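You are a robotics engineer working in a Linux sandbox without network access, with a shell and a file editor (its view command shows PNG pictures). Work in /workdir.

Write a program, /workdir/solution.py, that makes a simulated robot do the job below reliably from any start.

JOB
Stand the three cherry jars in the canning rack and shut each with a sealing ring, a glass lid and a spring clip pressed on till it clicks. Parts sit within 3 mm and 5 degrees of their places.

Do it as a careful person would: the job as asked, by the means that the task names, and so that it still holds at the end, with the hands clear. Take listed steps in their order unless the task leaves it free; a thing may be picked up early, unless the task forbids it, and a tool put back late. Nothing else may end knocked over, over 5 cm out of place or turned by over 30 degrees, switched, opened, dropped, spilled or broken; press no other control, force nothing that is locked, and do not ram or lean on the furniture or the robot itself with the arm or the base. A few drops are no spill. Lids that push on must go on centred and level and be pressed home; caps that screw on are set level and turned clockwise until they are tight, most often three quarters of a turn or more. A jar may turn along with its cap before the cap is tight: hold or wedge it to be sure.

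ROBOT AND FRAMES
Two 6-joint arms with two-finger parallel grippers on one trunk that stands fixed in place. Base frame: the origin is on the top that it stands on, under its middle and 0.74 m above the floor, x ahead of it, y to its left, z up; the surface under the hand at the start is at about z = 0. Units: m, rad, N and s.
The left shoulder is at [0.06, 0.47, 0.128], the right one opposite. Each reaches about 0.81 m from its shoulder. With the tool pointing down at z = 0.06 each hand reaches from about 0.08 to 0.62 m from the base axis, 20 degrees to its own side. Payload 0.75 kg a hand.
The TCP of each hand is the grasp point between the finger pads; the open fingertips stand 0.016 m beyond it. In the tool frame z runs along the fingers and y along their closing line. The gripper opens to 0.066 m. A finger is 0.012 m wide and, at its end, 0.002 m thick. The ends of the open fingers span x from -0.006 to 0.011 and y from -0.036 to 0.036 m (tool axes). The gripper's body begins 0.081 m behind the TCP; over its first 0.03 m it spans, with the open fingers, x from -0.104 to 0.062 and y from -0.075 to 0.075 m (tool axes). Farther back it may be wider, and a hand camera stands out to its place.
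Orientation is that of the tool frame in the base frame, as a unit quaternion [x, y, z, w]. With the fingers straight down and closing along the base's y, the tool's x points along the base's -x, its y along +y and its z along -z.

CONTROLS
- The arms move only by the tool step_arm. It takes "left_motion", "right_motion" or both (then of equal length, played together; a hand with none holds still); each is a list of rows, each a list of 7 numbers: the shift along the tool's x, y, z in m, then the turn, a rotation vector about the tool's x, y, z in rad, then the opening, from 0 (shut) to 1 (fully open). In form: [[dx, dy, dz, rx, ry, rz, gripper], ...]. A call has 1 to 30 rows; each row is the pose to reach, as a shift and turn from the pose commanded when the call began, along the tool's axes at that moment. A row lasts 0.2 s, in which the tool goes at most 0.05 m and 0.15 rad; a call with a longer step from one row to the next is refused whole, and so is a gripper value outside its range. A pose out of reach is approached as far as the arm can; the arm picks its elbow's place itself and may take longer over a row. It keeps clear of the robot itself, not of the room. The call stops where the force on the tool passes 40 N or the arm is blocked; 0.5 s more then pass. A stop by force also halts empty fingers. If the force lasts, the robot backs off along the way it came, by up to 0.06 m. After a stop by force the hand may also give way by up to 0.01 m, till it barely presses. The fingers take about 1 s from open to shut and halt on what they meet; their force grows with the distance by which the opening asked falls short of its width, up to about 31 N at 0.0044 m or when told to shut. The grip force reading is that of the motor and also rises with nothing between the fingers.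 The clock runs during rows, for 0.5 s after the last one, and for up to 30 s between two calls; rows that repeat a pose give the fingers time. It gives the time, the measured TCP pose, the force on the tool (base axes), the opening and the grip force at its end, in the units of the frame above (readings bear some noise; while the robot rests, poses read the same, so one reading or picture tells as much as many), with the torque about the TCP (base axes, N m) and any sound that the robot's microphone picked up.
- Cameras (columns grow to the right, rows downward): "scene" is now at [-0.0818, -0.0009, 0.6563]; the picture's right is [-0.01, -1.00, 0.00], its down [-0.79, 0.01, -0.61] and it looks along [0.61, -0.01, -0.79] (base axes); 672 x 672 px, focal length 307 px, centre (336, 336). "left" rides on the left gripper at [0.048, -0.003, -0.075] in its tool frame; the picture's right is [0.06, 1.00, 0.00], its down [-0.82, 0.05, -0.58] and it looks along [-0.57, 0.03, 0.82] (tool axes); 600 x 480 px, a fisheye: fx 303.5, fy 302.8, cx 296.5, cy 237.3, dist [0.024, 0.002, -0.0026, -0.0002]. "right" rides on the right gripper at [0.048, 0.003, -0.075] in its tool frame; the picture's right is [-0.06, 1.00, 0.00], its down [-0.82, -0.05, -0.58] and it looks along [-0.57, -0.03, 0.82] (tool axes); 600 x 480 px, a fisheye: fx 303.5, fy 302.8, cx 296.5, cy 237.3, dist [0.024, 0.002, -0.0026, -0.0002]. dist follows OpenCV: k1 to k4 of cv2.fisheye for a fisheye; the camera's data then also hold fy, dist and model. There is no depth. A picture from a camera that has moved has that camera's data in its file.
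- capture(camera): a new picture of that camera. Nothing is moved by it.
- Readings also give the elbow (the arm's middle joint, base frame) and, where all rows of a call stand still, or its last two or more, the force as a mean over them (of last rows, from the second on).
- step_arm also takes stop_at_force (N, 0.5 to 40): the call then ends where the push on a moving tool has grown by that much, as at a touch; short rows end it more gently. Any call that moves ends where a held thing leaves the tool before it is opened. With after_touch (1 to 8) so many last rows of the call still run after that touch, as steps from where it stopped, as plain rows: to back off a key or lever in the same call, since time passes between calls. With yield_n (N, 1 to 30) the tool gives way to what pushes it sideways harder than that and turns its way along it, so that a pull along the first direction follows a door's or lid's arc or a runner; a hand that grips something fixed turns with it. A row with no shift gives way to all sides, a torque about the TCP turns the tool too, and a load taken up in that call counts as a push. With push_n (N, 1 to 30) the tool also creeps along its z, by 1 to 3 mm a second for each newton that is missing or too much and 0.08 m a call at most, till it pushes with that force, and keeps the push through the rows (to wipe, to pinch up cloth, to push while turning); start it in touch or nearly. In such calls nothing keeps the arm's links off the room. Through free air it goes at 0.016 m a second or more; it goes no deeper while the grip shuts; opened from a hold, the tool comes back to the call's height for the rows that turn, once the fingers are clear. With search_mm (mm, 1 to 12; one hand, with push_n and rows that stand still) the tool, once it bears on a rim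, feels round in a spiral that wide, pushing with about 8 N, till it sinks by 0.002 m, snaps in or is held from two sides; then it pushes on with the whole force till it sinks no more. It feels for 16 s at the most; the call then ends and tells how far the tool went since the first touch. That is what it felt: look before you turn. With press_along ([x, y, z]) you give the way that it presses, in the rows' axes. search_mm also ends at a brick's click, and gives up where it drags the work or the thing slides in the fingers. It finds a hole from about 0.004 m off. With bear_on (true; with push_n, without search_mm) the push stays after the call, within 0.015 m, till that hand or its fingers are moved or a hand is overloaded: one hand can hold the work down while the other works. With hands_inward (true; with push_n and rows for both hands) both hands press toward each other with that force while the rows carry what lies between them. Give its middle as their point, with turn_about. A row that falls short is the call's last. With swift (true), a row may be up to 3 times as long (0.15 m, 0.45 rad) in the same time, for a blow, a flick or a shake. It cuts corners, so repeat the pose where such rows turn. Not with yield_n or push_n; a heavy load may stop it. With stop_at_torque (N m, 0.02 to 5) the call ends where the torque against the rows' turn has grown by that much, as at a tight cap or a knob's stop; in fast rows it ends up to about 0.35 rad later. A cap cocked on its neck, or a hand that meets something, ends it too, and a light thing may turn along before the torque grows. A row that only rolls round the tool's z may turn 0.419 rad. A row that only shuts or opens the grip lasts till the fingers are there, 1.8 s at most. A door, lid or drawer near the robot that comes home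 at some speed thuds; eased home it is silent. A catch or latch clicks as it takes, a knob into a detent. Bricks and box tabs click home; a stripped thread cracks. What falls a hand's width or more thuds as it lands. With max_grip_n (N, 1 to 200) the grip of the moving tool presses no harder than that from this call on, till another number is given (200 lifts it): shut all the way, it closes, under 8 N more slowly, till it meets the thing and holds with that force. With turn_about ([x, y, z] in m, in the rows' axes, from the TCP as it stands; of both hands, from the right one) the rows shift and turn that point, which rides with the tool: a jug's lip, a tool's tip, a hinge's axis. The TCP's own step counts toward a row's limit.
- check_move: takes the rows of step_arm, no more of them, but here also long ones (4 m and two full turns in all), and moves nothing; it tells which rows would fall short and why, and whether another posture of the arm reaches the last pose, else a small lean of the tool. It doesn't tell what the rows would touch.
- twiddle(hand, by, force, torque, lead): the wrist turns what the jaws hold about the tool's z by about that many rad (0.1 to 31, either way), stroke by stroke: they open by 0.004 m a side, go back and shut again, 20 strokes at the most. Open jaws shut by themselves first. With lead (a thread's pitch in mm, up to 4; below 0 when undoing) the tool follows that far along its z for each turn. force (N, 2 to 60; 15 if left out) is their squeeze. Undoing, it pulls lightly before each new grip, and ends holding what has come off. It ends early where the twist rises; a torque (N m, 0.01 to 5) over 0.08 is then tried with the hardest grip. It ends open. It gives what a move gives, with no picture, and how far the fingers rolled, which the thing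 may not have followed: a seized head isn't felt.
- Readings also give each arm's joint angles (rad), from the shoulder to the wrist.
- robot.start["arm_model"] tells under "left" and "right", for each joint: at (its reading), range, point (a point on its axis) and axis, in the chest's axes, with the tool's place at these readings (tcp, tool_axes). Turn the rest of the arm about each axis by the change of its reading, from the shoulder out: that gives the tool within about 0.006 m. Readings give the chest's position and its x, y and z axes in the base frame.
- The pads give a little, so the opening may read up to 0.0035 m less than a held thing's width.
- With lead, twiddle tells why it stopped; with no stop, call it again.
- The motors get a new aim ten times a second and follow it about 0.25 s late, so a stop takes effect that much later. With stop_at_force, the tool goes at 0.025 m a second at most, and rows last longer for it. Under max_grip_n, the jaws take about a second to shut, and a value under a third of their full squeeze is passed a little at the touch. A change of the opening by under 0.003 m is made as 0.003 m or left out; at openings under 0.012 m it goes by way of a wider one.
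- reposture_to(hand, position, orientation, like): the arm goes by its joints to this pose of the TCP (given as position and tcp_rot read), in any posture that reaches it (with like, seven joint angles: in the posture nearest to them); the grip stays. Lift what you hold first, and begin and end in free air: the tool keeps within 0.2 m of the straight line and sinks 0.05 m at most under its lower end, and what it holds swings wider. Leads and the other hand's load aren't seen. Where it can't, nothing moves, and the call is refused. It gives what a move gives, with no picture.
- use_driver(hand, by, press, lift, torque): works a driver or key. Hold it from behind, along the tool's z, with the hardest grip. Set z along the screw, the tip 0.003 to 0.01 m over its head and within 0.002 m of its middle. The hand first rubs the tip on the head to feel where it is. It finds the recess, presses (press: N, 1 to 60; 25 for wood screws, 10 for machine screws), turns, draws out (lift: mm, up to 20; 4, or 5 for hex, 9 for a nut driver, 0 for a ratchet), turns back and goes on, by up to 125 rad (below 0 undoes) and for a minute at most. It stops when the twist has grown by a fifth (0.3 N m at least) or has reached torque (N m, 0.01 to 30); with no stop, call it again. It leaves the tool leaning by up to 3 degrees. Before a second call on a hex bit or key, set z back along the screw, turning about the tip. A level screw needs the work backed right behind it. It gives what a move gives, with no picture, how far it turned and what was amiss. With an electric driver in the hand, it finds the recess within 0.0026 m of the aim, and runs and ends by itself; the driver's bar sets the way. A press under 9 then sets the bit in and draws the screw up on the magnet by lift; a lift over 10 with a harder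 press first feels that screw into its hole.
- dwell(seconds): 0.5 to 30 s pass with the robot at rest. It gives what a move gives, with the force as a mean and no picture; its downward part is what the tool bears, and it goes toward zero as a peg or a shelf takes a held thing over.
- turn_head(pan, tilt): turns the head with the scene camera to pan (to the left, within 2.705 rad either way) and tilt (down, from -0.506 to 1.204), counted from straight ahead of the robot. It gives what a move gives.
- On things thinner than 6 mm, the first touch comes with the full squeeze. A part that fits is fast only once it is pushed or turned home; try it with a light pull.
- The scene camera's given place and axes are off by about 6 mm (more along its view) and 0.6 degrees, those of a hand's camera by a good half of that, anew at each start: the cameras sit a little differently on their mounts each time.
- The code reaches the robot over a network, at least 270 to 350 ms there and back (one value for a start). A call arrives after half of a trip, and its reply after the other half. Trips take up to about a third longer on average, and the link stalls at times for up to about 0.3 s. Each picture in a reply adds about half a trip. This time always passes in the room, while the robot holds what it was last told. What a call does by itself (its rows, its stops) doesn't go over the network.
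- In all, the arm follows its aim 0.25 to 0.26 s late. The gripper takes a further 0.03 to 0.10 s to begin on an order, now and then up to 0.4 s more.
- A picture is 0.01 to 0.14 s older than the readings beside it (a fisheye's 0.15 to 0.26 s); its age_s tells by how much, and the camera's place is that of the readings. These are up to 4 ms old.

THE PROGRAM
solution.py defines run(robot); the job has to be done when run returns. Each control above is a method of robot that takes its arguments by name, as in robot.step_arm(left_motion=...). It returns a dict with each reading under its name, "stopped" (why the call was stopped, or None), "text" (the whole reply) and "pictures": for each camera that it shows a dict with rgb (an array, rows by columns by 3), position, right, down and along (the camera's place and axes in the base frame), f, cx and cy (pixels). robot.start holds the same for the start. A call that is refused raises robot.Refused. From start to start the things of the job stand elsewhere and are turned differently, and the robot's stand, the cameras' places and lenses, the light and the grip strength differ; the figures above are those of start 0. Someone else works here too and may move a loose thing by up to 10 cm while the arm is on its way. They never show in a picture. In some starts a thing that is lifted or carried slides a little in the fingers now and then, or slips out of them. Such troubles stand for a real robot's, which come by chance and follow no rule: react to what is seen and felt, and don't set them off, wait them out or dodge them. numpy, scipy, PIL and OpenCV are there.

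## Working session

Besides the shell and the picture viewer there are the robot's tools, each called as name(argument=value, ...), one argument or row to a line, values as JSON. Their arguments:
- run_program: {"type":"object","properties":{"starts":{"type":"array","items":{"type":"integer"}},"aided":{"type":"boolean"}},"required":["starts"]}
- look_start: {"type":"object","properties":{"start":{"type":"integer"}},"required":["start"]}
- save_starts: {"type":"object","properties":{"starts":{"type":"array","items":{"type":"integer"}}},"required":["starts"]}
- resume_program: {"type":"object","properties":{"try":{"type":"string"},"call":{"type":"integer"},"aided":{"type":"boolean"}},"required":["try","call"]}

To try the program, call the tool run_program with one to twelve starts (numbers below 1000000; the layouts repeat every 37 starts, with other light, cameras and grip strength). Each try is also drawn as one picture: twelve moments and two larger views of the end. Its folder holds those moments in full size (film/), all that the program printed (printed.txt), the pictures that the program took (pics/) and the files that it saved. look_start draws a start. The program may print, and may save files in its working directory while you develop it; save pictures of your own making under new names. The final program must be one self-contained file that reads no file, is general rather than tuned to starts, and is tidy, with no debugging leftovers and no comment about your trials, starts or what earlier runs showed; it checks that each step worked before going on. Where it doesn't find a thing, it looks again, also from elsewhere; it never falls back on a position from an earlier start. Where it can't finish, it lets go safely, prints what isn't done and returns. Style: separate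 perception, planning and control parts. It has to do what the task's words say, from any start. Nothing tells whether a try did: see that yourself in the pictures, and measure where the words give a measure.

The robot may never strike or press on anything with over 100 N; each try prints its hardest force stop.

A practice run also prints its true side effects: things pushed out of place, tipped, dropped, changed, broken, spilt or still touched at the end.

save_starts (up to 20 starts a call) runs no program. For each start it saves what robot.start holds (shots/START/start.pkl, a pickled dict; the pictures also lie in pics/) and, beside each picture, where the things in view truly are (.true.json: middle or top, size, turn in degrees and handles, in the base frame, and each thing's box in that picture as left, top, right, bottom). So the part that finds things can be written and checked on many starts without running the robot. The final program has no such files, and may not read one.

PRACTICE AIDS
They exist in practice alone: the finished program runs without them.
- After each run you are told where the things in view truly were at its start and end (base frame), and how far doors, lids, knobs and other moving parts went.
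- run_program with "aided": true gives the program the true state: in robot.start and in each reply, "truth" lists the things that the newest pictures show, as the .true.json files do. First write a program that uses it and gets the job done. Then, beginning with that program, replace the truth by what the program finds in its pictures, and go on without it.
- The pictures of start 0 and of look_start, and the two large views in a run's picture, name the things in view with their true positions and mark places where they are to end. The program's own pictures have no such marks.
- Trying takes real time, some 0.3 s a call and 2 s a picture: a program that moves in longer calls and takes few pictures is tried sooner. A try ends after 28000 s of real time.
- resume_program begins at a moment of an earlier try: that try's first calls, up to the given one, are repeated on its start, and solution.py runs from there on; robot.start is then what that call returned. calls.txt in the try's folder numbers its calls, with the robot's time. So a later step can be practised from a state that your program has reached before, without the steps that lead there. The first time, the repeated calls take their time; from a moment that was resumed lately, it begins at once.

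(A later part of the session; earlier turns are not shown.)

```bash
cd /workdir; cat dev/src/55_handling*
```

```text
HULLS = {"jar": drum_points(JAR_RADIUS, 0.0, JAR_HEIGHT),
         "ring": np.r_[drum_points(RING_OUTER, 0.0, RING_HEIGHT), [TAB_END * X]],
         "lid": np.r_[drum_points(LID_RADIUS, LID_PLUG, LID_HEIGHT), 0.017 * spokes(12)],
         "clip": np.r_[CLIP_LINE - CLIP_HALF * Y, CLIP_LINE + CLIP_HALF * Y]}
SYMMETRY = {"jar": 24, "ring": 1, "lid": 24, "clip": 2}


def about_z(count):
    return np.array([flat_pose(0, 0, 0, angle) for angle in np.arange(count) * 2 * np.pi / count])


def thing_shapes(thing):
    frame = thing.frame
    if thing.kind == "jar":
        return [Drum(frame, JAR_RADIUS, 0.0, JAR_FLANGE), Drum(frame, 0.0224, 0.0, JAR_HEIGHT)]
    if thing.kind == "lid":
        return [Drum(frame, LID_RADIUS, 0.0, LID_HEIGHT)]
    if thing.kind == "ring":
        return [Drum(frame, RING_OUTER, 0.0, RING_HEIGHT),
                Box(frame @ pose((0.033, 0.0, 0.0015)), (0.005, TAB_HALF, 0.0015))]
    return [Box(frame @ pose((x, 0.0, z)), (width, CLIP_HALF, height)) for x, z, width, height in (
        (0.0, 0.007, 0.012, 0.007), (0.0, 0.0, 0.03, 0.002), (0.031, -0.013, 0.003, 0.014), (-0.031, -0.013, 0.003, 0.014))]


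def furniture_shapes(name, frame):
    if name == "rack":
        return ([Drum(frame, RACK_RADIUS, 0.0, PLATE_TOP)]
                + [Drum(frame @ pose(cup), CUP_RADIUS, 0.0, CUP_TOP - PLATE_TOP) for cup in CUPS]
                + [Box(frame @ flat_pose(*HANDLE_OUT * heading(angle), angle), (0.005, HANDLE_HALF, HANDLE_TOP))
                   for angle in HANDLES])
    if name == "ring board":
        return [Box(frame, (*RING_BOARD, BOARD_TOP))] + [
            Drum(frame @ pose(peg), radius, 0.0, top) for peg in PEGS for radius, top in ((0.028, 0.019), (0.021, 0.022))]
    if name == "clip board":
        return [Box(frame, (*CLIP_BOARD, BOARD_TOP))] + [
            Box(frame @ pose(k * BLOCK_PITCH * X), (*BLOCK_HALF, BLOCK_TOP)) for k in (-1, 0, 1)]
    if name == "pot":
        return [Drum(frame, POT_RADIUS, 0.0, POT_HEIGHT), Box(frame @ pose(0.135 * Z), (0.05, POT_HANDLES, 0.025))]
    slope, length = np.arctan2(LEAFLET_HEIGHT, LEAFLET_DEPTH), np.hypot(LEAFLET_HEIGHT, LEAFLET_DEPTH)
    return [Box(frame @ pose(rotation=turn(1, -slope)) @ pose((length / 2, 0.0, -0.05)), (length / 2, LEAFLET_HALF, 0.055))]


class World:
    """What is known of the table: furniture, loose things, and the parts that stand in the rack."""

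    def __init__(self):
        self.furniture = {}
        self.loose = []
        self.missing = None  # a thing that has to be sought, at the place where it was last
        self.stacks = [{} for _ in CUPS]

    @property
    def rack(self):
        return self.furniture["rack"]

    def part(self, kind, cup):
        return Thing(kind, self.rack @ self.stacks[cup][kind])

    def seat(self, kind, cup):
        """Where a part belongs: over the foot of the jar that stands in that cup."""
        foot = CUPS[cup].copy()
        if kind != "jar":
            foot[:2] = apply(self.stacks[cup]["jar"], JAR_FLANGE * Z)[:2]
        return self.rack @ pose(foot + SEATS[kind] * Z)

    def cups_awaiting(self, kind):
        return [cup for cup, stack in enumerate(self.stacks) if len(stack) == list(SEATS).index(kind)]

    def on_rack(self, point):
        return norm((point - self.rack[:3, 3])[:2]) < RACK_RADIUS + 0.03

    def seats_near(self, thing, reach):
        """The cups that await a thing's kind and whose seat for it lies within reach, seen from above."""
        return [cup for cup in self.cups_awaiting(thing.kind) if thing.position[2] > SEATS[thing.kind]
                and norm((self.seat(thing.kind, cup)[:3, 3] - thing.position)[:2]) < reach]

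    def ring_under(self, thing):
        """The seated ring that a lid lies squarely on, or None."""
        return next((self.part("ring", cup) for cup in self.seats_near(thing, 0.003) if thing.kind == "lid"), None)

    def things(self, without=None):
        parts = [self.part(kind, cup) for cup, stack in enumerate(self.stacks) for kind in stack]
        return [thing for thing in self.loose + parts if thing is not without]

    def shapes(self, without=None):
        return ([shape for item in self.furniture.items() for shape in furniture_shapes(*item)]
                + [shape for thing in self.things(without) for shape in thing_shapes(thing)])

    def hollows(self):
        """The empty cups and the mouths of the open jars in the rack."""
        return [Drum(self.seat("ring", cup), 0.021, -0.015, 0.02) if stack else Drum(self.seat("jar", cup), 0.03, 0.0, 0.04)
                for cup, stack in enumerate(self.stacks) if "lid" not in stack]


@dataclass(eq=False)
class Grasp:
    """A way to hold a thing, given in the thing's frame.

    The open hand is centred at entry from its place; opening is set before, width is read while holding.
    """
    tool: np.ndarray
    entry: np.ndarray
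    opening: float
    width: float
    force: float
    cost: float = 0.0
    seats: bool = False  # whether the thing can be put on its seat this way


LEANS = rad([0, 12, -12, 22, -22, 31, -31, 39, -39, 46])
# The surroundings of a round thing that stands on its edge, with its x upwards and its axis along -y.
ON_EDGE = pose(rotation=np.array([-Y, -Z, X]).T)


def head_on(tool, depth, *fingers):
    """A grasp for a thing that has fallen, which is entered along the fingers."""
    return Grasp(tool, -depth * tool[:3, 2], *fingers, cost=0.6)


def jar_grasps():
    """Across its body."""
    fingers = FULL_OPENING, 0.054, 200
    return ([Grasp(pinch_pose(0.055 * Z, 0.0, lean), 0.035 * Z, *fingers, seats=True) for lean in LEANS]
            + [head_on(pinch_pose(0.048 * Z, 0.0, lean) @ pose(0.006 * Z), 0.054, *fingers)
               for lean in rad([42, -42, 50, -50, 70, -70, 90, -90, 115, -115])])


def lid_grasps():
    """Across its rim, from above or, if it has fallen, from any side; or by its faces if it stands on edge."""
    fingers = FULL_OPENING, 0.0547, 18
    return ([Grasp(pinch_pose(0.011 * Z, 0.0, lean), 0.014 * Z, *fingers, seats=True) for lean in LEANS]
            + [head_on(pinch_pose(0.014 * Z, 0.0, lean) @ pose(0.003 * Z), 0.034, *fingers)
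               for lean in rad(np.outer((1, -1), (40, 65, 90, 115, 124, 132, 140, 160, 180)).ravel())]
            + [head_on(ON_EDGE @ pinch_pose((0.0, -0.0135, 0.019), roll, 0.0), 0.016, 0.036, 0.011, 18)
               for roll in (0.0, np.pi)])


def tab_grasp(lean, depth):
    """By a ring's tab, the fingers' lowest corner that deep under the ring and their edge clear of it."""
    if lean >= 0:
        corner = RING_OUTER + (RING_HEIGHT + depth) * np.tan(lean + rad(14))
        tip = (corner + 0.006 * np.cos(lean), 0.0, 0.006 * np.sin(lean) - depth)
    else:
        tip = (RING_OUTER + 0.001 + 0.006 * np.cos(lean), 0.0, -depth)
    return Grasp(pinch_pose(tip, 0.0, lean), 0.011 * Z, 0.022, 0.0092, 18, 0.3 * abs(lean) + 0.5 * (depth < 0), True)


def ring_grasps():
    """By its tab; to shift it, also by its wall, or by its faces if it stands on edge."""
    grasps = [tab_grasp(lean, 0.0015) for lean in LEANS] + [tab_grasp(lean, -0.0005) for lean in LEANS if lean >= 0]
    for spin, roll in itertools.product(about_z(8)[1:], (0.0, np.pi)):
        wall = spin @ pinch_pose((0.0258, 0.0, 0.0003), roll + np.pi / 2, 0.0)
        faces = spin @ ON_EDGE @ pinch_pose((0.0, -0.0015, 0.02), roll, 0.0)
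        grasps += [head_on(wall, 0.011, 0.016, 0.005, 18), head_on(faces, 0.014, 0.016, 0.003, 18)]
    return grasps


def clip_grasps():
    """Across its width when it stands; by its hump to stand it up; by a leg to shift it."""
    across = 0.03, 0.0135, 18
    grasps = [Grasp(pinch_pose((0.0, 0.0, 0.004 + 0.004 * abs(lean)), 0.0, lean), 0.016 * Z, *across, 0.3 * abs(lean), True)
              for lean in LEANS[:7]]
    for roll, lean, cost in ((1, 45, 0.0), (1, 50, 0.05), (1, 41, 0.05), (1, 58, 0.3), (-1, 50, 0.1), (-1, 57, 0.3)):
        tool = pinch_pose((0.0, -0.001, 0.009), roll * rad(90), -roll * rad(lean))
        grasps.append(Grasp(tool, 0.016 * Y, 0.036, 0.022, 10, cost))
    lying = pose(rotation=turn(0, -np.pi / 2))
    for x, roll in itertools.product((-0.0294, 0.0294), (1, -1)):
        for lean, along, skew in [(0, 0.011, 0), (17, 0.011, 0), (-15, 0.0135, 0), (30, 0.01, 0), (40, 0.009, 0),
                                  (17, 0.011, 14), (17, 0.011, -14), (-20, 0.018, 14), (-20, 0.018, -14)]:
            tool = lying @ pinch_pose((x, along, -0.002), roll * rad(90) + rad(skew), -roll * rad(lean))
            wide = lean > 20 or skew != 0
            grasps.append(Grasp(tool, 0.016 * Y, 0.017 if wide else 0.013, 0.0045 if wide else 0.003, 200,
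                                rad(0.4 * abs(lean) + 3 * abs(skew))))
        for lean in (52, 70, 90):
            grasps.append(head_on(lying @ pinch_pose((x, 0.012, 0.0), roll * rad(90), -roll * rad(lean)), 0.02, 0.018, 0.0045, 200))
        for lean in (60, 90, 120, 150, 180):
            tool = pinch_pose((x, 0.0, -0.013), np.pi * (roll < 0), -roll * np.sign(x) * rad(lean))
            grasps.append(head_on(tool @ pose(0.004 * Z), 0.024, *across))
    return grasps


@dataclass
class Rest:
    """How a thing can lie on the table: the turns worth trying, and the tilts from which it falls into it."""
    frame: np.ndarray
    yaws: np.ndarray
    tilts: tuple = ()


GRASPS = {"jar": jar_grasps(), "ring": ring_grasps(), "lid": lid_grasps(), "clip": clip_grasps()}
# From the first of its rests a thing can be taken to its seat, and from the second to the first.
RESTS = {"jar": [Rest(pose(), about_z(1), (8,)),
                 Rest(pose((-JAR_HEIGHT / 2, 0.0, JAR_RADIUS), turn(1, np.pi / 2)), about_z(12))],
         "ring": [Rest(pose(), about_z(12), (20, 35, 50))],
         "lid": [Rest(pose(), about_z(1), (20, 40, 55, 65, 72, 78)),
                 Rest(pose(LID_HEIGHT * Z, turn(0, np.pi)), about_z(1))],
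         "clip": [Rest(pose(CLIP_STAND * Z), about_z(16)[:8]),
                  Rest(pose((0.0, -0.006, CLIP_HALF), turn(0, np.pi / 2)), about_z(18), (20, 35, 50))]}
# How far above its place a thing is clear of it.
HEADROOM = {"jar": 0.035, "ring": 0.025, "lid": 0.025, "clip": 0.036}
APPROACH = 0.014  # how far above its entry the hand arrives
STAGING_COST = 0.7


@dataclass
class Move:
    """Picking a thing up and putting it down with one arm."""
    cost: float = np.inf
    side: str = None
    grasp: Grasp = None
    source: np.ndarray = None
    goal: np.ndarray = None
    final: bool = False


class Handling:
    """Chooses arm and grasp, and a spot to set a thing down on where one move will not do."""

    def __init__(self, models, obstacles, kind, graze=0.0):
        self.models, self.obstacles, self.kind, self.graze = models, obstacles, kind, graze
        self.planners = {(side, opening): Planner(model, obstacles, opening) for side, model in models.items()
                         for opening in {grasp.opening for grasp in GRASPS[kind]}}
        self.ways = list(itertools.product(models, GRASPS[kind]))
        self.spins = about_z(SYMMETRY[kind])

    def picks(self, thing, ways=None):
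        """For each way (side, grasp) of picking a thing up: its cost, and the thing's pose as the grasp takes it."""
        frames, found = thing.frame @ self.spins, {}
        for side, grasp in self.ways if ways is None else ways:
            tools, entries = frames @ grasp.tool, frames[:, :3, :3] @ grasp.entry
            costs = np.where(unit(entries)[:, 2] > 0.5, 0.3 * (1 - unit(entries)[:, 2]), np.inf)
            for axes in thing.failed:
                costs += np.maximum(0, 0.6 - norm(to_rotvec(axes.T @ tools[:, :3, :3]), axis=1))
            cost, k = self.planners[side, grasp.opening].landing(tools, entries + APPROACH * Z, costs, self.graze)
            if k is not None:
                found[side, grasp] = (cost + grasp.cost / 2, frames[k])
        return found

    def landings(self, ways, frames, costs=0.0):
        """For each way that can bring the thing down at one of these poses: the least cost, and that pose."""
        found = {}
        for side, grasp in ways:
            cost, k = self.planners[side, grasp.opening].landing(frames @ grasp.tool, HEADROOM[self.kind] * Z, costs)
            if k is not None:
                found[side, grasp] = (cost + grasp.cost / 2, frames[k])
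        return found

    def seatings(self, goals, costs=0.0):
        return self.landings([way for way in self.ways if way[1].seats], goals, costs)

    def spots(self, count):
        """Free places on the table, roomy ones and those between the arms first."""
        points = Plan((0.1, -0.36), (0.47, 0.45), 0.02).points(0.0).reshape(-1, 3)
        room = np.min([shape.distance(points) for shape in self.obstacles], 0)
        merit = np.minimum(room, 0.09) - 0.12 * np.abs(points[:, 1])
        chosen = []
        for point in points[np.argsort(-merit)][room[np.argsort(-merit)] > 0.046]:
            if len(chosen) < count and all(norm(point - other) > 0.055 for other in chosen):
                chosen.append(point)
        return chosen

    def stages(self, rest):
        """Poses in which the thing can be set down on the way."""
        spots = self.spots(14 if self.kind == "clip" else 6)
        return np.array([pose(spot) @ yaw @ rest.frame for spot in spots for yaw in rest.yaws]).reshape(-1, 4, 4)

    def releases(self, stages, costs, tilts):
        """Poses for letting go so that the thing comes to lie at a stage, with their costs."""
        frames, extras = [stages], [costs]
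        for k, tilt in itertools.product(np.argsort(costs)[:6], rad(tilts)):
            tipped = np.array([pose(rotation=from_rotvec(tilt * way) @ stages[k, :3, :3]) for way in spokes(12)])
            tipped[:, :3, 3] = stages[k, :3, 3]
            tipped[:, 2, 3] = -(tipped[:, 2, :3] @ HULLS[self.kind].T).min(1)
            frames.append(tipped)
            extras.append(np.full(len(tipped), costs[k] + 1 + 2 * tilt))
        frames = np.concatenate(frames)[:, None] @ self.spins
        return frames.reshape(-1, 4, 4), np.repeat(np.concatenate(extras), len(self.spins))

    def plan(self, thing, seatings):
        """The first move of the cheapest way of bringing a thing to its seat."""
        picks, landings = self.picks(thing), seatings
        best = cheapest(picks, seatings)
        best.final = True
        for rest in RESTS[self.kind]:
            if least(picks) + STAGING_COST + least(landings) >= best.cost:
                break
            stages = self.stages(rest)
            costs = np.array([cheapest(self.picks(Thing(self.kind, stage), landings), landings).cost for stage in stages])
            costs += STAGING_COST + norm(stages[:, :2, 3] - thing.position[:2], axis=1)
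            ways = picks if rest is RESTS[self.kind][-1] else self.ways
            landings = self.landings(ways, *self.releases(stages, costs, () if at_rest(thing) else rest.tilts))
            best = min(best, cheapest(picks, landings), key=lambda move: move.cost)
        return best


def least(options):
    return min((cost for cost, _ in options.values()), default=np.inf)


def cheapest(picks, landings):
    moves = [Move(picks[way][0] + landings[way][0], *way, picks[way][1], landings[way][1])
             for way in picks if way in landings]
    return min(moves, key=lambda move: move.cost, default=Move())


def tab_clash(tab, span):
    """A price for the angle between a ring's tab and a clip's span, which keeps the legs off the tab."""
    apart = np.abs(wrap(tab - span, np.pi))
    return np.where(apart < rad(40), np.inf, 0.1 * (np.pi / 2 - apart))


def plan_seatings(models, world, fixtures, kind, cup, without=None):
    """How the arms can bring a part of this kind down on its seat."""
    goals, costs = world.seat(kind, cup) @ about_z(24), 0.0
    yaws = bearing(goals[:, :3, 0].T)
    if kind == "clip":
        costs = tab_clash(bearing(world.part("ring", cup).frame[:, 0]), yaws)
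    if kind == "ring":
        lids = [Drum(world.seat("lid", k), LID_RADIUS, 0.0, LID_HEIGHT) for k, stack in enumerate(world.stacks) if stack]
        later = Handling(models, world.shapes(without) + fixtures + lids, "clip")
        ways = [way for way in later.ways if way[1].seats]
        clips = [min((cost + 0.3 * (side == "right") for (side, _), (cost, _) in later.landings(ways, goal[None]).items()),
                     default=9.0) for goal in world.seat("clip", cup) @ about_z(24)]
        costs = np.min(tab_clash(yaws[:, None], yaws) + clips, 1) - min(clips)
    return Handling(models, world.shapes(without) + fixtures, kind).seatings(goals, costs)


def centred(hold, grasp):
    """A thing's pose in the tool frame once the closing fingers have drawn it to their middle."""
    nominal = inv(grasp.tool)
    return shifted(nominal, (apply(hold, apply(grasp.tool, TIP)) - TIP) * (1, 0, 1))


def plan_press(models, obstacles, part):
    """The arm and its tool pose for pressing on the middle of a lid or a clip with shut fingers."""
    top = apply(part.frame, (LID_HEIGHT if part.kind == "lid" else CLIP_HUMP) * Z)
    tools = np.array([pinch_pose(top + 0.006 * np.sin(abs(lean)) * Z + 0.005 * np.sign(lean) * heading(azimuth), azimuth, lean)
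                      for lean in rad([0, 12, -12, 22, -22, 31, -31]) for azimuth in np.arange(24) * np.pi / 12])
    options = [(*Planner(model, obstacles, 0.0).landing(pose(0.006 * Z) @ tools, 0.03 * Z), side) for side, model in models.items()]
    _, k, side = min(options, key=lambda option: option[0])
    if k is None:
        raise Trouble(f"no hand can press on the {part.kind}")
    return side, tools[k]
```

```bash
cd /workdir; cat dev/src/60_control* dev/src/70_workcell*
```

```text
# =====================================================================================
# Control
# =====================================================================================

class Link:
    """Calls to the robot; both arms learn from every reply, and all sounds are kept."""

    def __init__(self, robot):
        self.robot, self.start = robot, robot.start
        self.heard = []
        self.arms = {side: Arm(self, side) for side in SIDES}

    def call(self, control, **arguments):
        try:
            reply = getattr(self.robot, control)(**arguments)
        except self.robot.Refused as refusal:
            raise Trouble(f"{control} was refused: {refusal}") from None
        self.heard += [reply["heard"]] if reply.get("heard") else []
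        for arm in self.arms.values():
            if arm.side + "_position" in reply:
                arm.read(reply)
        return reply

    def picture(self, camera):
        return self.call("capture", camera=camera)["pictures"][camera]

    def take_over(self):
        """Give both arms known aims; they have none at the start, nor after a stop of either."""
        for arm in self.arms.values():
            arm.take_over()


class Arm:
    """Drives one arm, allowing for the sag and the friction of its soft joints."""

    STIFFNESS = np.array([140.0, 270.0, 240.0, 56.0, 108.0, 10.4])
    SAG = np.array([0.0, 0.0026, 0.002, 0.015, 0.012, 0.0])
    FRICTION = np.array([0.002, 0.006, 0.005, 0.0035, 0.0035, 0.0035])
    LOAD_FRICTION = np.array([0.0, 0.0011, 0.0004, 0.0, 0.002, 0.0])
    LEAST_MOVE = np.array([0.003, 0.002, 0.002, 0.001, 0.001, 0.002])
    ROW_SHIFT, ROW_TURN, MOST_ROWS = 0.048, 0.145, 30

    def __init__(self, link, side):
        self.link, self.side = link, side
        self.model = ArmModel(link.start, side)
        self.nominal = self.model.nominal
        self.opening = FULL_OPENING
        self.load, self.payload = None, 0.0
        self.aim, self.aim_known = None, False
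        self.read(link.start)

    @property
    def tool(self):
        return self.model.tool(self.q)

    @property
    def holding(self):
        return abs(self.width - self.load.width) < min(0.004, 0.6 * self.load.width)

    def take(self, load):
        self.load, self.payload = load, JAR_MASS if load and load.thing.kind == "jar" else 0.0

    def read(self, reply):
        """Take the joint angles that best agree with all the readings."""
        nominal, side = self.nominal, self.side
        coarse = np.array(reply[side + "_joint angles"])[nominal.JOINTS] * nominal.sign
        axes = Rotation.from_quat(reply[side + "_tcp_rot"]).as_matrix()

        def misfit(q):
            elbow, _, tool = nominal.chain(q)
            twist = tool[:3, :3].T @ axes
            return np.r_[(tool[:3, 3] - reply[side + "_position"]) / 1e-4,
                         (twist - twist.T)[[2, 0, 1], [1, 2, 0]] / 1.4e-3,
                         (elbow - reply[side + "_elbow"]) / 3e-4, (q - coarse) / 6e-4]

        value, slope = slopes(misfit, coarse, np.full(6, 1e-5))
        self.q = coarse - np.linalg.lstsq(slope, value, rcond=None)[0]
        self.width = reply[side + "_gripper_width"]

    def _balanced(self, q):
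        """The joint command that just bears the weight of arm and payload at q."""
        own = self.nominal.gravity(q)
        return q - self.SAG * own - (self.nominal.gravity(q, self.payload) - own) / self.STIFFNESS

    def _friction(self, q):
        return self.FRICTION + self.LOAD_FRICTION * np.abs(self.nominal.gravity(q, self.payload))

    def _commands(self, path):
        """Joint commands that lead through a path, each joint pulled on by its friction."""
        going, last, commands = np.zeros(6), self.q, []
        idle = np.abs(np.subtract(path, self.q)).max(0) < self.LEAST_MOVE
        for q in path:
            going, last = np.clip(going + (q - last) / self.LEAST_MOVE, -1, 1), q
            commands.append(np.where(idle, self._balanced(self.q), self._balanced(q) + going * self._friction(q)))
        return np.array(commands)

    def take_over(self):
        """Give the arm a known aim where it stands."""
        command = self._balanced(self.q)
        self.aim = self.nominal.forward(command)
        try:
            self.link.call("reposture_to", hand=self.side, position=self.aim[:3, 3].tolist(),
                           orientation=Rotation.from_matrix(self.aim[:3, :3]).as_quat().tolist(),
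                           like=np.insert(command * self.nominal.sign, 2, 0.0).tolist())
            self.aim_known = True
        except Trouble:
            self.aim_known = False

    def _send(self, aims, **options):
        """Play aims of the tool as rows, with rows between them where they lie far apart."""
        rows, last = [], self.aim
        for aim in aims:
            count = int(max(norm(aim[:3, 3] - last[:3, 3]) / self.ROW_SHIFT,
                            norm(to_rotvec(inv(last) @ aim)) / self.ROW_TURN)) + 1
            rows += [blend(last, aim, (k + 1) / count) for k in range(count)]
            last = aim
        for first in range(0, len(rows), self.MOST_ROWS):
            chunk = rows[first:first + self.MOST_ROWS]
            steps = inv(self.aim) @ np.array(chunk)
            motion = np.c_[steps[:, :3, 3], to_rotvec(steps), np.full(len(chunk), self.opening / FULL_OPENING)]
            reply = self.link.call("step_arm", **{self.side + "_motion": motion.tolist()}, **options)
            self.aim = chunk[-1]
            why = reply["stopped"] or next((reply[key] for key in reply if "out of reach" in key), None)
            if why:
                self.link.take_over()
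                raise Trouble(f"the {self.side} arm was stopped: {why}")

    def play(self, path, bias=0.0):
        """Go through joint angles, one set a row."""
        self._send(self.nominal.forward(self._commands(path) + bias))

    def timed(self, corners, pace):
        """Rows along a path in joint space that start and end gently; pace is in metres a row."""
        dense = np.concatenate([corners[:1]] + [
            np.linspace(a, b, int(np.abs(b - a).max() / 0.04) + 2)[1:] for a, b in zip(corners, corners[1:])])
        tools = self.nominal.forward(dense)
        lengths = np.maximum(norm(np.diff(tools[:, :3, 3], axis=0), axis=1),
                             norm(to_rotvec(inv(tools[:-1]) @ tools[1:]), axis=1) / 3.2)
        along = np.r_[0, np.cumsum(lengths + 1e-9)]
        count = max(2, int(np.ceil(along[-1] / pace)) + 1)
        speeds = np.minimum(1, np.minimum(np.arange(count) + 0.7, count - np.arange(count) - 0.3) / 1.7)
        marks = along[-1] * np.cumsum(speeds) / speeds.sum()
        return np.transpose([np.interp(marks, along, joint) for joint in dense.T])

    def travel(self, corners, pace=0.04):
        """Follow a path through free air."""
        if not self.aim_known:
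            self.take_over()
        self.play(self.timed(np.asarray(corners), pace))
        if norm(self.tool[:3, 3] - self.model.tool(corners[-1])[:3, 3]) > 0.02:
            self.take_over()
            raise Trouble(f"the {self.side} arm fell short of its goal")

    def straight(self, start, goal, pace):
        """Joint angles, one set a row, along a straight line between two tool poses."""
        length = max(norm(goal[:3, 3] - start[:3, 3]), norm(to_rotvec(inv(start) @ goal)) / 3.2)
        count = max(1, int(np.ceil(length / pace - 1e-6)))
        path = self.model.joints(np.array([blend(start, goal, (k + 1) / count) for k in range(count)]))
        if not np.all((path > self.nominal.low) & (path < self.nominal.high)):
            raise Trouble(f"a pose is out of the {self.side} arm's reach")
        return list(path)

    def shift(self, step, pace=0.006):
        """Move the tool along a straight line without turning it."""
        path = self.straight(self.tool, shifted(self.tool, step), pace)
        self.play(path + path[-1:] * 2)

    def miss(self, goal, point):
        """How far a point of the hand is from where it would be with the tool at goal."""
        return apply(self.tool, point) - apply(goal, point)

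    def _turns(self, point, step, first):
        """Turns of the joints from first on that move a point of the hand by step and turn the hand least.

        A step of two numbers leaves the point's height free.
        """
        levers = self.nominal.levers(self.q, apply(self.nominal.forward(self.q), point))[first:, :len(step)]
        slope = np.r_[levers.T, 0.03 * self.nominal.axes(self.q)[1][first:].T]
        return np.r_[np.zeros(first), np.linalg.lstsq(slope, np.r_[step, 0, 0, 0], rcond=None)[0]]

    def settle(self, goal, point, within=0.001):
        """Come down on to a pose in free air, again and again till a point of the hand is there."""
        q, above, bias = self.model.joints(goal), shifted(goal, 0.012 * Z), np.zeros(6)
        for _ in range(3):
            self.play(self.straight(self.tool, above, 0.012) + self.straight(above, goal, 0.004) + [q] * 2, bias)
            if norm(self.miss(goal, point) * (1, 1, 0.6)) < 0.003 and norm(to_rotvec(inv(goal) @ self.tool)) < 0.025:
                break
            bias += 0.7 * np.clip(q - self.q, -0.02, 0.02) * (0, 1, 1, 0, 1, 0)
        return self.trim(goal, point, within)

    def trim(self, goal, point, within):
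        """Take out a small level miss with the wrist alone, which backs off to come in at an even pace."""
        rising = self.nominal.levers(self.q, apply(self.nominal.forward(self.q), point))[:, 2]
        back = np.where(rising > 0, 1, -1) * (0, 0, 0, 1, 1, 0)
        bias, upper = -back * self._friction(self.q), self._balanced(self.q)[:3]
        for attempt in range(8):
            miss = self.miss(goal, point)
            if norm(miss[:2]) < within * (1 + attempt / 12):
                break
            q = self.q + self._turns(point, -miss[:2], 3)
            command = np.r_[upper, self._balanced(q)[3:]]
            self._send(self.nominal.forward(command + [0.016 * back, 0.006 * back, bias, bias]))
            bias = bias + (q - self.q) * np.abs(back) * max(0.3, 0.7 / (attempt + 1))
        return self.miss(goal, point)

    def lower(self, goal, point, within=0.001, up=Z):
        """Bring a point of the hand down to where it is with the tool at goal; returns the height left.

        The last millimetres are left to elbow and wrist, as the shoulder moves in jerks.
        """
        left = self.miss(goal, point) @ up
        for _ in range(3):
            if left < within:
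                break
            if left > 0.006:
                self.shift(-self.miss(goal, point), 0.004)
            else:
                self.play(self.q + np.outer((0.35, 0.7, 1, 1, 1), self._turns(point, -self.miss(goal, point), 2)))
            before, left = left, self.miss(goal, point) @ up
            if left > before - 0.0005:
                break
        return left

    def rest(self):
        """Aim at where the arm stands, so that no joint is left straining against its friction."""
        self._send([self.nominal.forward(self._balanced(self.q))] * 2)

    def grip(self, width, force=200):
        """Set the opening and wait for the fingers."""
        self.opening = float(np.clip(width, 0.0, FULL_OPENING))
        self._send([self.aim] * 3, max_grip_n=force)

    def press(self, force):
        """Push down with the fingertips on what they touch."""
        levers = self.nominal.levers(self.q, apply(self.nominal.forward(self.q), TIP))
        self._send([self.nominal.forward(self._balanced(self.q) - force * levers[:, 2] / self.STIFFNESS)] * 4)

    def look(self):
        """A picture of the hand's camera with the arm at rest."""
        self.rest()
        view = View(self.link.picture(self.side), self.model.camera(self.q))
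        view.tool = self.tool
        self.hide(view, (-1, 1))
        view.clear[view.clear.shape[0] * 5 // 6:] = 0.0
        return view

    def hide(self, view, signs):
        """Leave out of a view what the fingers on these sides of the tool cover."""
        fingers = np.r_[finger_points(self.width), [(-0.06, y, -0.06) for y in (-0.08, 0.08)]]
        for sign in signs:
            view.hide(apply(self.tool, fingers[fingers[:, 1] * sign >= 0]))


@dataclass
class Load:
    """A thing in a hand, its pose in the tool frame, and the opening at which it was gripped."""
    thing: Thing
    grasp: Grasp
    hold: np.ndarray
    width: float


class Workcell:
    """Both arms among the things that are known: moves through free air, and looks."""

    def __init__(self, robot):
        self.link = Link(robot)
        self.arms = self.link.arms
        self.models = {side: arm.model for side, arm in self.arms.items()}
        self.fixtures = robot_fixtures([arm.nominal.shoulder for arm in self.arms.values()])
        self.world = World()
        self.unexplored = [Box(pose(), (1.0, 1.0, 0.1)), Box(pose(X), (0.52, 1.0, 0.2))]
        self.parked = set()

    def other(self, arm):
        return next(other for other in self.arms.values() if other is not arm)

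    def obstacles(self, without=None):
        shapes, missing = self.world.shapes(without) + self.fixtures + self.unexplored, self.world.missing
        if missing is not None:
            shapes.append(Drum(pose(missing.position * (1, 1, 0)), 0.14, 0.0, JAR_HEIGHT if missing.kind == "jar" else 0.04))
        return shapes

    def planner(self, arm, without=None):
        other, load = self.other(arm), arm.load
        shapes = self.obstacles(without) + arm_shapes(other.model, other.q)
        if load is None:
            return Planner(arm.model, shapes, arm.opening)
        return Planner(arm.model, shapes, arm.width, apply(load.hold, HULLS[load.thing.kind]))

    def go(self, arm, q, without=None):
        """Move to joint angles along a free path."""
        if q is None or not np.isfinite(q).all():
            raise Trouble(f"the {arm.side} arm can't get to where it is needed")
        self.parked.discard(arm)
        arm.travel(self.planner(arm, without).route(arm.q, q), 0.04 if arm.load is None else 0.028)

    def park(self, arm):
        if arm not in self.parked:
            shoulder = arm.nominal.shoulder
            outward = 0.5 * np.sign(shoulder[1])
            self.go(arm, arm.model.joints(
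                pose(shoulder * (1, 1, 0) + 0.22 * heading(outward) + 0.28 * Z, tool_axes(outward))))
            self.parked.add(arm)

    def open_hand(self, arm):
        """Take the fingers out of the camera's way, if there is room for that."""
        if arm.opening < FULL_OPENING and Planner(arm.model, self.obstacles()).clearance(arm.q)[0] > 0.005:
            arm.grip(FULL_OPENING)

    def free_arm(self, side):
        """The arm of that side, with the other one out of its way."""
        self.park(self.other(self.arms[side]))
        return self.arms[side]

    def nearest_side(self, point):
        """The arm for a look at a point: the one that is out already, unless it is far from it."""
        return min(SIDES, key=lambda side: norm(point - self.arms[side].nominal.shoulder)
                   + 0.15 * (self.arms[side] in self.parked))

    def look(self, arm, target):
        """A picture from where the hand is; near the rack it also tells where the rack stands."""
        view = arm.look()
        if self.world.on_rack(target):
            view.rack = locate_rack(view, self.world.rack)
            if view.rack is not None:
                self.world.furniture["rack"] = view.rack
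        return view

    def look_at(self, arm, target, distance, seen=(), **wishes):
        """Go and take a picture of target, from another side than the views in seen."""
        planner, eyes = self.planner(arm), [view.eye for view in seen]
        postures = (plan_view(planner, arm.q, target, distance + more, eyes, **wishes) for more in (0.0, 0.05, 0.12))
        self.go(arm, next((q for q in postures if q is not None), None))
        return self.look(arm, target)

    def overview(self):
        """A picture of the whole table from the head, with both arms out of the way."""
        for arm in self.arms.values():
            self.park(arm)
        self.link.call("turn_head", pan=0.0, tilt=0.95)
        picture = self.link.picture("scene")
        return View(picture, given_camera(picture))
```

```bash
cd /workdir; cat dev/src/80_scout*
```

```text
# =====================================================================================
# The job
# =====================================================================================

class Scout:
    """Learns the arms' errors and finds the things, and finds them again when they have moved."""

    TABLE = ((0.0, -0.68), (0.7, 0.68))
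    SPOTS = ((0.22, 0.53), (0.44, 0.52), (0.5, 0.28), (0.44, 0.06), (0.18, 0.06), (0.09, 0.22), (0.26, 0.3))
    STAGGERS = (0.04, -0.04, 0.0, 0.08, -0.08)
    CALIBRATION_VIEWS = 7
    LIKELY = {"jar": 0.15, "ring": 0.22, "lid": 0.22, "clip": 0.24}
    CERTAIN = {"jar": 0.25, "ring": 0.3, "lid": 0.28, "clip": 0.3}
    # How far off its seat a part may be measured: sideways, in height and in tilt.
    LIMITS = {"jar": (0.003, 0.003, rad(4)), "ring": (0.0015, 0.0013, rad(2.2)),
              "lid": (0.002, 0.002, rad(3.5)), "clip": (0.0022, 0.005, rad(8))}

    def __init__(self, cell):
        self.cell, self.world = cell, cell.world
        self.fruitless = Counter()

    def explore(self):
        for _ in range(3):
            self.take_overview()
            if self.calibrate():
                break
        else:
            raise Trouble("the hand cameras don't make out the rack")
        views, plans = self.survey(self.table_spots(0.0))
        self.measure_furniture(views)
        found = {kind: self.candidates(kind, views, plans, 3, []) for kind in SEATS}
        found["jar"] = distinct(found["jar"] + [Thing("jar", jar.frame, jar.score / 2) for jar in self.world.loose])
        self.world.loose = [thing for things in found.values() for thing in things[:3]]
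        self.cell.unexplored = []

    def take_overview(self):
        """Find the furniture and the jars roughly."""
        view = self.cell.overview()
        for name in ("rack", "ring board", "clip board", "pot", "leaflet"):
            found = find(name, [view], [Plan(*self.TABLE, 0.004)], 1)
            if found and found[0].score > 0.25:
                self.world.furniture[name] = found[0].frame
        if "rack" not in self.world.furniture:
            raise Trouble("the rack is not to be seen")
        self.world.loose = [jar for jar in find("jar", [view], [Plan(*self.TABLE, 0.002)], 3)[:3]
                            if jar.score > self.LIKELY["jar"]]
        self.cell.unexplored = [Box(pose(), (1.0, 1.0, 0.03 if len(self.world.loose) == 3 else JAR_HEIGHT))]

    def calibrate(self):
        """Look at the rack's holes from many postures; tells whether one model fits all the views."""
        calibration = Calibration(self.cell.models, self.world.rack)
        for side in SIDES:
            arm, used = self.cell.free_arm(side), 0
            lens = View(self.cell.link.start["pictures"][side], pose())
            postures = rack_viewpoints(self.cell.planner(arm), calibration.rack[:3, 3], 60)
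            for _ in range(2 * self.CALIBRATION_VIEWS):
                gains = [calibration.gain(side, q, lens) - travel(arm.q, q) for q in postures]
                self.cell.go(arm, postures.pop(np.argmax(gains)))
                view = arm.look()
                match = match_holes(view, calibration.rack, *((0.04, 0.125, 0.09) if used < 2 else (0.02, 0.05, 0.03)))
                if match is not None:
                    used += 1
                    if calibration.add(side, arm.q, view, *match[:2]) > 1.0:
                        return False
                    self.world.furniture["rack"] = calibration.rack
                if used == self.CALIBRATION_VIEWS:
                    break
            else:
                return False
        return True

    def table_spots(self, stagger):
        """Points that cover the table, each with the arm that is to look at it."""
        return [(side, np.array([x + stagger, sign * (y + stagger), 0.0]))
                for side, sign in (("right", -1), ("left", 1)) for x, y in self.SPOTS]

    def survey(self, spots):
        """Views of those spots that can be looked at, and the plans that they cover."""
        views, plans = [], []
        for side, spot in spots:
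            with suppress(Trouble):
                self.cell.open_hand(self.cell.arms[side])
                views.append(self.cell.look_at(self.cell.free_arm(side), spot, 0.3, slant=0.0))
                plans.append(Plan.around(spot, 0.17, 0.0015))
        if not views:
            raise Trouble("the hands can't look round")
        return views, plans

    def measure_furniture(self, views):
        """Make the places of the furniture exact, with a look of their own for the tall things."""
        furniture = self.world.furniture
        for name in sorted(furniture.keys() - {"rack"}):
            centre = furniture[name][:3, 3]
            good = best_views(views, centre, 4)
            if name in ("pot", "leaflet"):
                front = centre - (POT_RADIUS * X if name == "pot" else 0.0)
                good = [self.cell.look_at(self.cell.free_arm(self.cell.nearest_side(front)), front, 0.33, along=X)]
            found = place(place(Thing(name, furniture[name]), good, 0.012, 8), good, 0.002) if good else None
            if found and found.score > 0.2:
                furniture[name] = found.frame

    def candidates(self, kind, views, plans, count, known):
        """Likely things of a kind in the views, other than those known; best first."""
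        taken = [thing.position for thing in known if thing.kind == kind or kind == "lid"]
        if kind == "lid":
            taken += list(apply(self.world.rack, CUPS))
        else:
            taken += [self.world.part(kind, cup).position for cup, stack in enumerate(self.world.stacks) if kind in stack]
        return [thing for thing in find(kind, views, plans, count + len(taken))
                if thing.score > self.LIKELY[kind] and all(norm((thing.position - other)[:2]) > 0.025 for other in taken)]

    def fallen(self, kind, views, plan, without=None):
        """Likely things of a kind that lie anyhow on a plan, other than those known; best first."""
        barred = self.cell.fixtures + [shape for name in self.world.furniture.keys() & {"pot", "leaflet"}
                                       for shape in furniture_shapes(name, self.world.furniture[name])]
        barred += [Drum(pose(middle(thing)), 0.015, -0.015, 0.015) for thing in self.world.things(without) if thing.kind == kind]
        return [thing for thing in find_fallen(kind, views, plan, self.world, without)
                if thing.score > 0.75 * self.LIKELY[kind] and min(shape.distance(middle(thing)) for shape in barred) > 0.008]

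    def inspect(self, thing, side):
        """Measure a loose thing from close by; returns the views, or None if it is not there."""
        arm, views = self.cell.free_arm(side), []
        for _ in range(3):
            views.append(self.cell.look_at(arm, middle(thing), 0.17, views))
            if len(views) > 1 + thing.guessed:
                found = self.measure(thing, views)
                if found.score > self.CERTAIN[thing.kind]:
                    thing.frame, thing.score, thing.guessed = found.frame, found.score, False
                    return views
        return None

    def measure(self, thing, views):
        """The thing as the views show it, at or near the place where it is taken to be."""
        align_views(views, self.world.rack)
        kind, options = thing.kind, [self.fitted(thing, views)]
        if thing.guessed or options[0].score < 1.3 * self.CERTAIN[kind]:
            plan, others = Plan.around(middle(thing), 0.04, 0.001), [other for other in self.world.loose if other is not thing]
            guesses = [Thing(kind, self.world.seat(kind, cup) @ spin) for cup in self.world.seats_near(thing, 0.04)
                       for spin in about_z(9 if kind == "clip" else 1)]
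            guesses += self.fallen(kind, views, plan, thing)[:1] + self.candidates(kind, views, [plan] * len(views), 1, others)[:1]
            options = options[thing.guessed:] + [self.fitted(guess, views) for guess in guesses]
        return max(options, key=by_score, default=Thing(kind, thing.frame))

    def fitted(self, thing, views):
        ring = self.world.ring_under(thing)
        if ring is not None:
            # The ring shows more plainly than the glass over it, so the lid is known by veiling the ring.
            return Thing("lid", thing.frame, ramp(veiled(ring, views), 0.6, 0.8) * 0.5)
        rough = place(thing, views, 0.002, 9)
        return max(place(rough, views, 0.001, 7), rough, key=by_score)

    def confirm(self, arm, thing, views):
        """Take a last look at a thing that the hand is poised over."""
        view = self.cell.look(arm, thing.position)
        if self.world.ring_under(thing) is not None:
            return
        align_views(views + [view], self.world.rack)
        seen = place(thing, views + [view], 0.001)
        score, share = likeness(look_of(seen), seen.frame, view)
        if share > 0.3 and score < 0.4 * thing.score:
            raise Trouble("it has moved")
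        thing.frame = seen.frame

    def sits(self, arm, thing, cup):
        """Look whether a part that was just let go sits as it should."""
        views = [self.cell.look(arm, thing.position)]
        if thing.kind in ("jar", "lid"):
            thing.frame = self.world.seat(thing.kind, cup)
        for _ in range(2):
            views.append(self.cell.look_at(arm, middle(thing), 0.17, views, slant=0.6))
            seen = self.measure(thing, views)
            if seen.score > self.LIKELY[thing.kind]:
                thing.frame = seen.frame
                off = inv(self.world.seat(thing.kind, cup)) @ seen.frame
                errors = norm(off[:2, 3]), abs(off[2, 3]), angle_between(off[:3, 2], Z)
                if np.less(errors, self.LIMITS[thing.kind]).all():
                    return True
        return False

    def search(self, kind):
        """Find a thing that is missing, and count it among the loose ones."""
        try:
            for thing in self.hints(kind) if self.fruitless[kind] < len(self.STAGGERS) else []:
                thing.guessed = True
                self.world.loose.append(thing)
                with suppress(Trouble):
                    if self.inspect(thing, self.cell.nearest_side(thing.position)):
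                        return thing
                self.world.loose.remove(thing)
        finally:
            self.world.missing = None
        self.fruitless[kind] += 1
        raise Trouble(f"no {kind} is to be found")

    def hints(self, kind):
        """Guesses at a missing thing: on a seat under the place where it was last, round that, then anywhere."""
        last = self.world.missing
        if last is not None:
            yield from (Thing(kind, self.world.seat(kind, cup)) for cup in self.world.seats_near(last, 0.06))
            side, foot = self.cell.nearest_side(last.position), last.position * (1, 1, 0)
            views, plans = self.survey([(side, foot + 0.05 * step) for step in spokes(3)])
            align_views(views, self.world.rack)
            yield from distinct(self.candidates(kind, views, plans, 2, self.world.loose)
                                + self.fallen(kind, views, Plan.around(foot, 0.14, 0.005)))[:3]
        views, plans = self.survey(self.table_spots(self.STAGGERS[self.fruitless[kind]]))
        found = self.candidates(kind, views, plans, 2, self.world.loose)
        for view, plan in zip(views, plans):
            found += self.fallen(kind, best_views(views, np.r_[plan.xy.mean((0, 1)), 0.0], 3) or [view], plan)
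        yield from distinct(found)[:4]

    def find_rack(self, arm):
        """Look at the rack from above, wherever within a hand's width it has gone."""
        views = []
        for _ in range(2):
            views.append(self.cell.look_at(arm, self.world.rack[:3, 3], 0.3, views))
            if views[-1].rack is not None:
                return
            for guess in find("rack", views[-1:], [Plan.around(self.world.rack[:3, 3], 0.14, 0.002)], 1)[:1]:
                swing = wrap(bearing(guess.frame[:, 0]) - bearing(self.world.rack[:, 0]), 2 * np.pi / 3)
                rack = locate_rack(views[-1], flat_pose(*guess.position, bearing(self.world.rack[:, 0]) + swing))
                if rack is not None:
                    self.world.furniture["rack"] = rack
                    return
        raise Trouble("the rack is not to be found")
```

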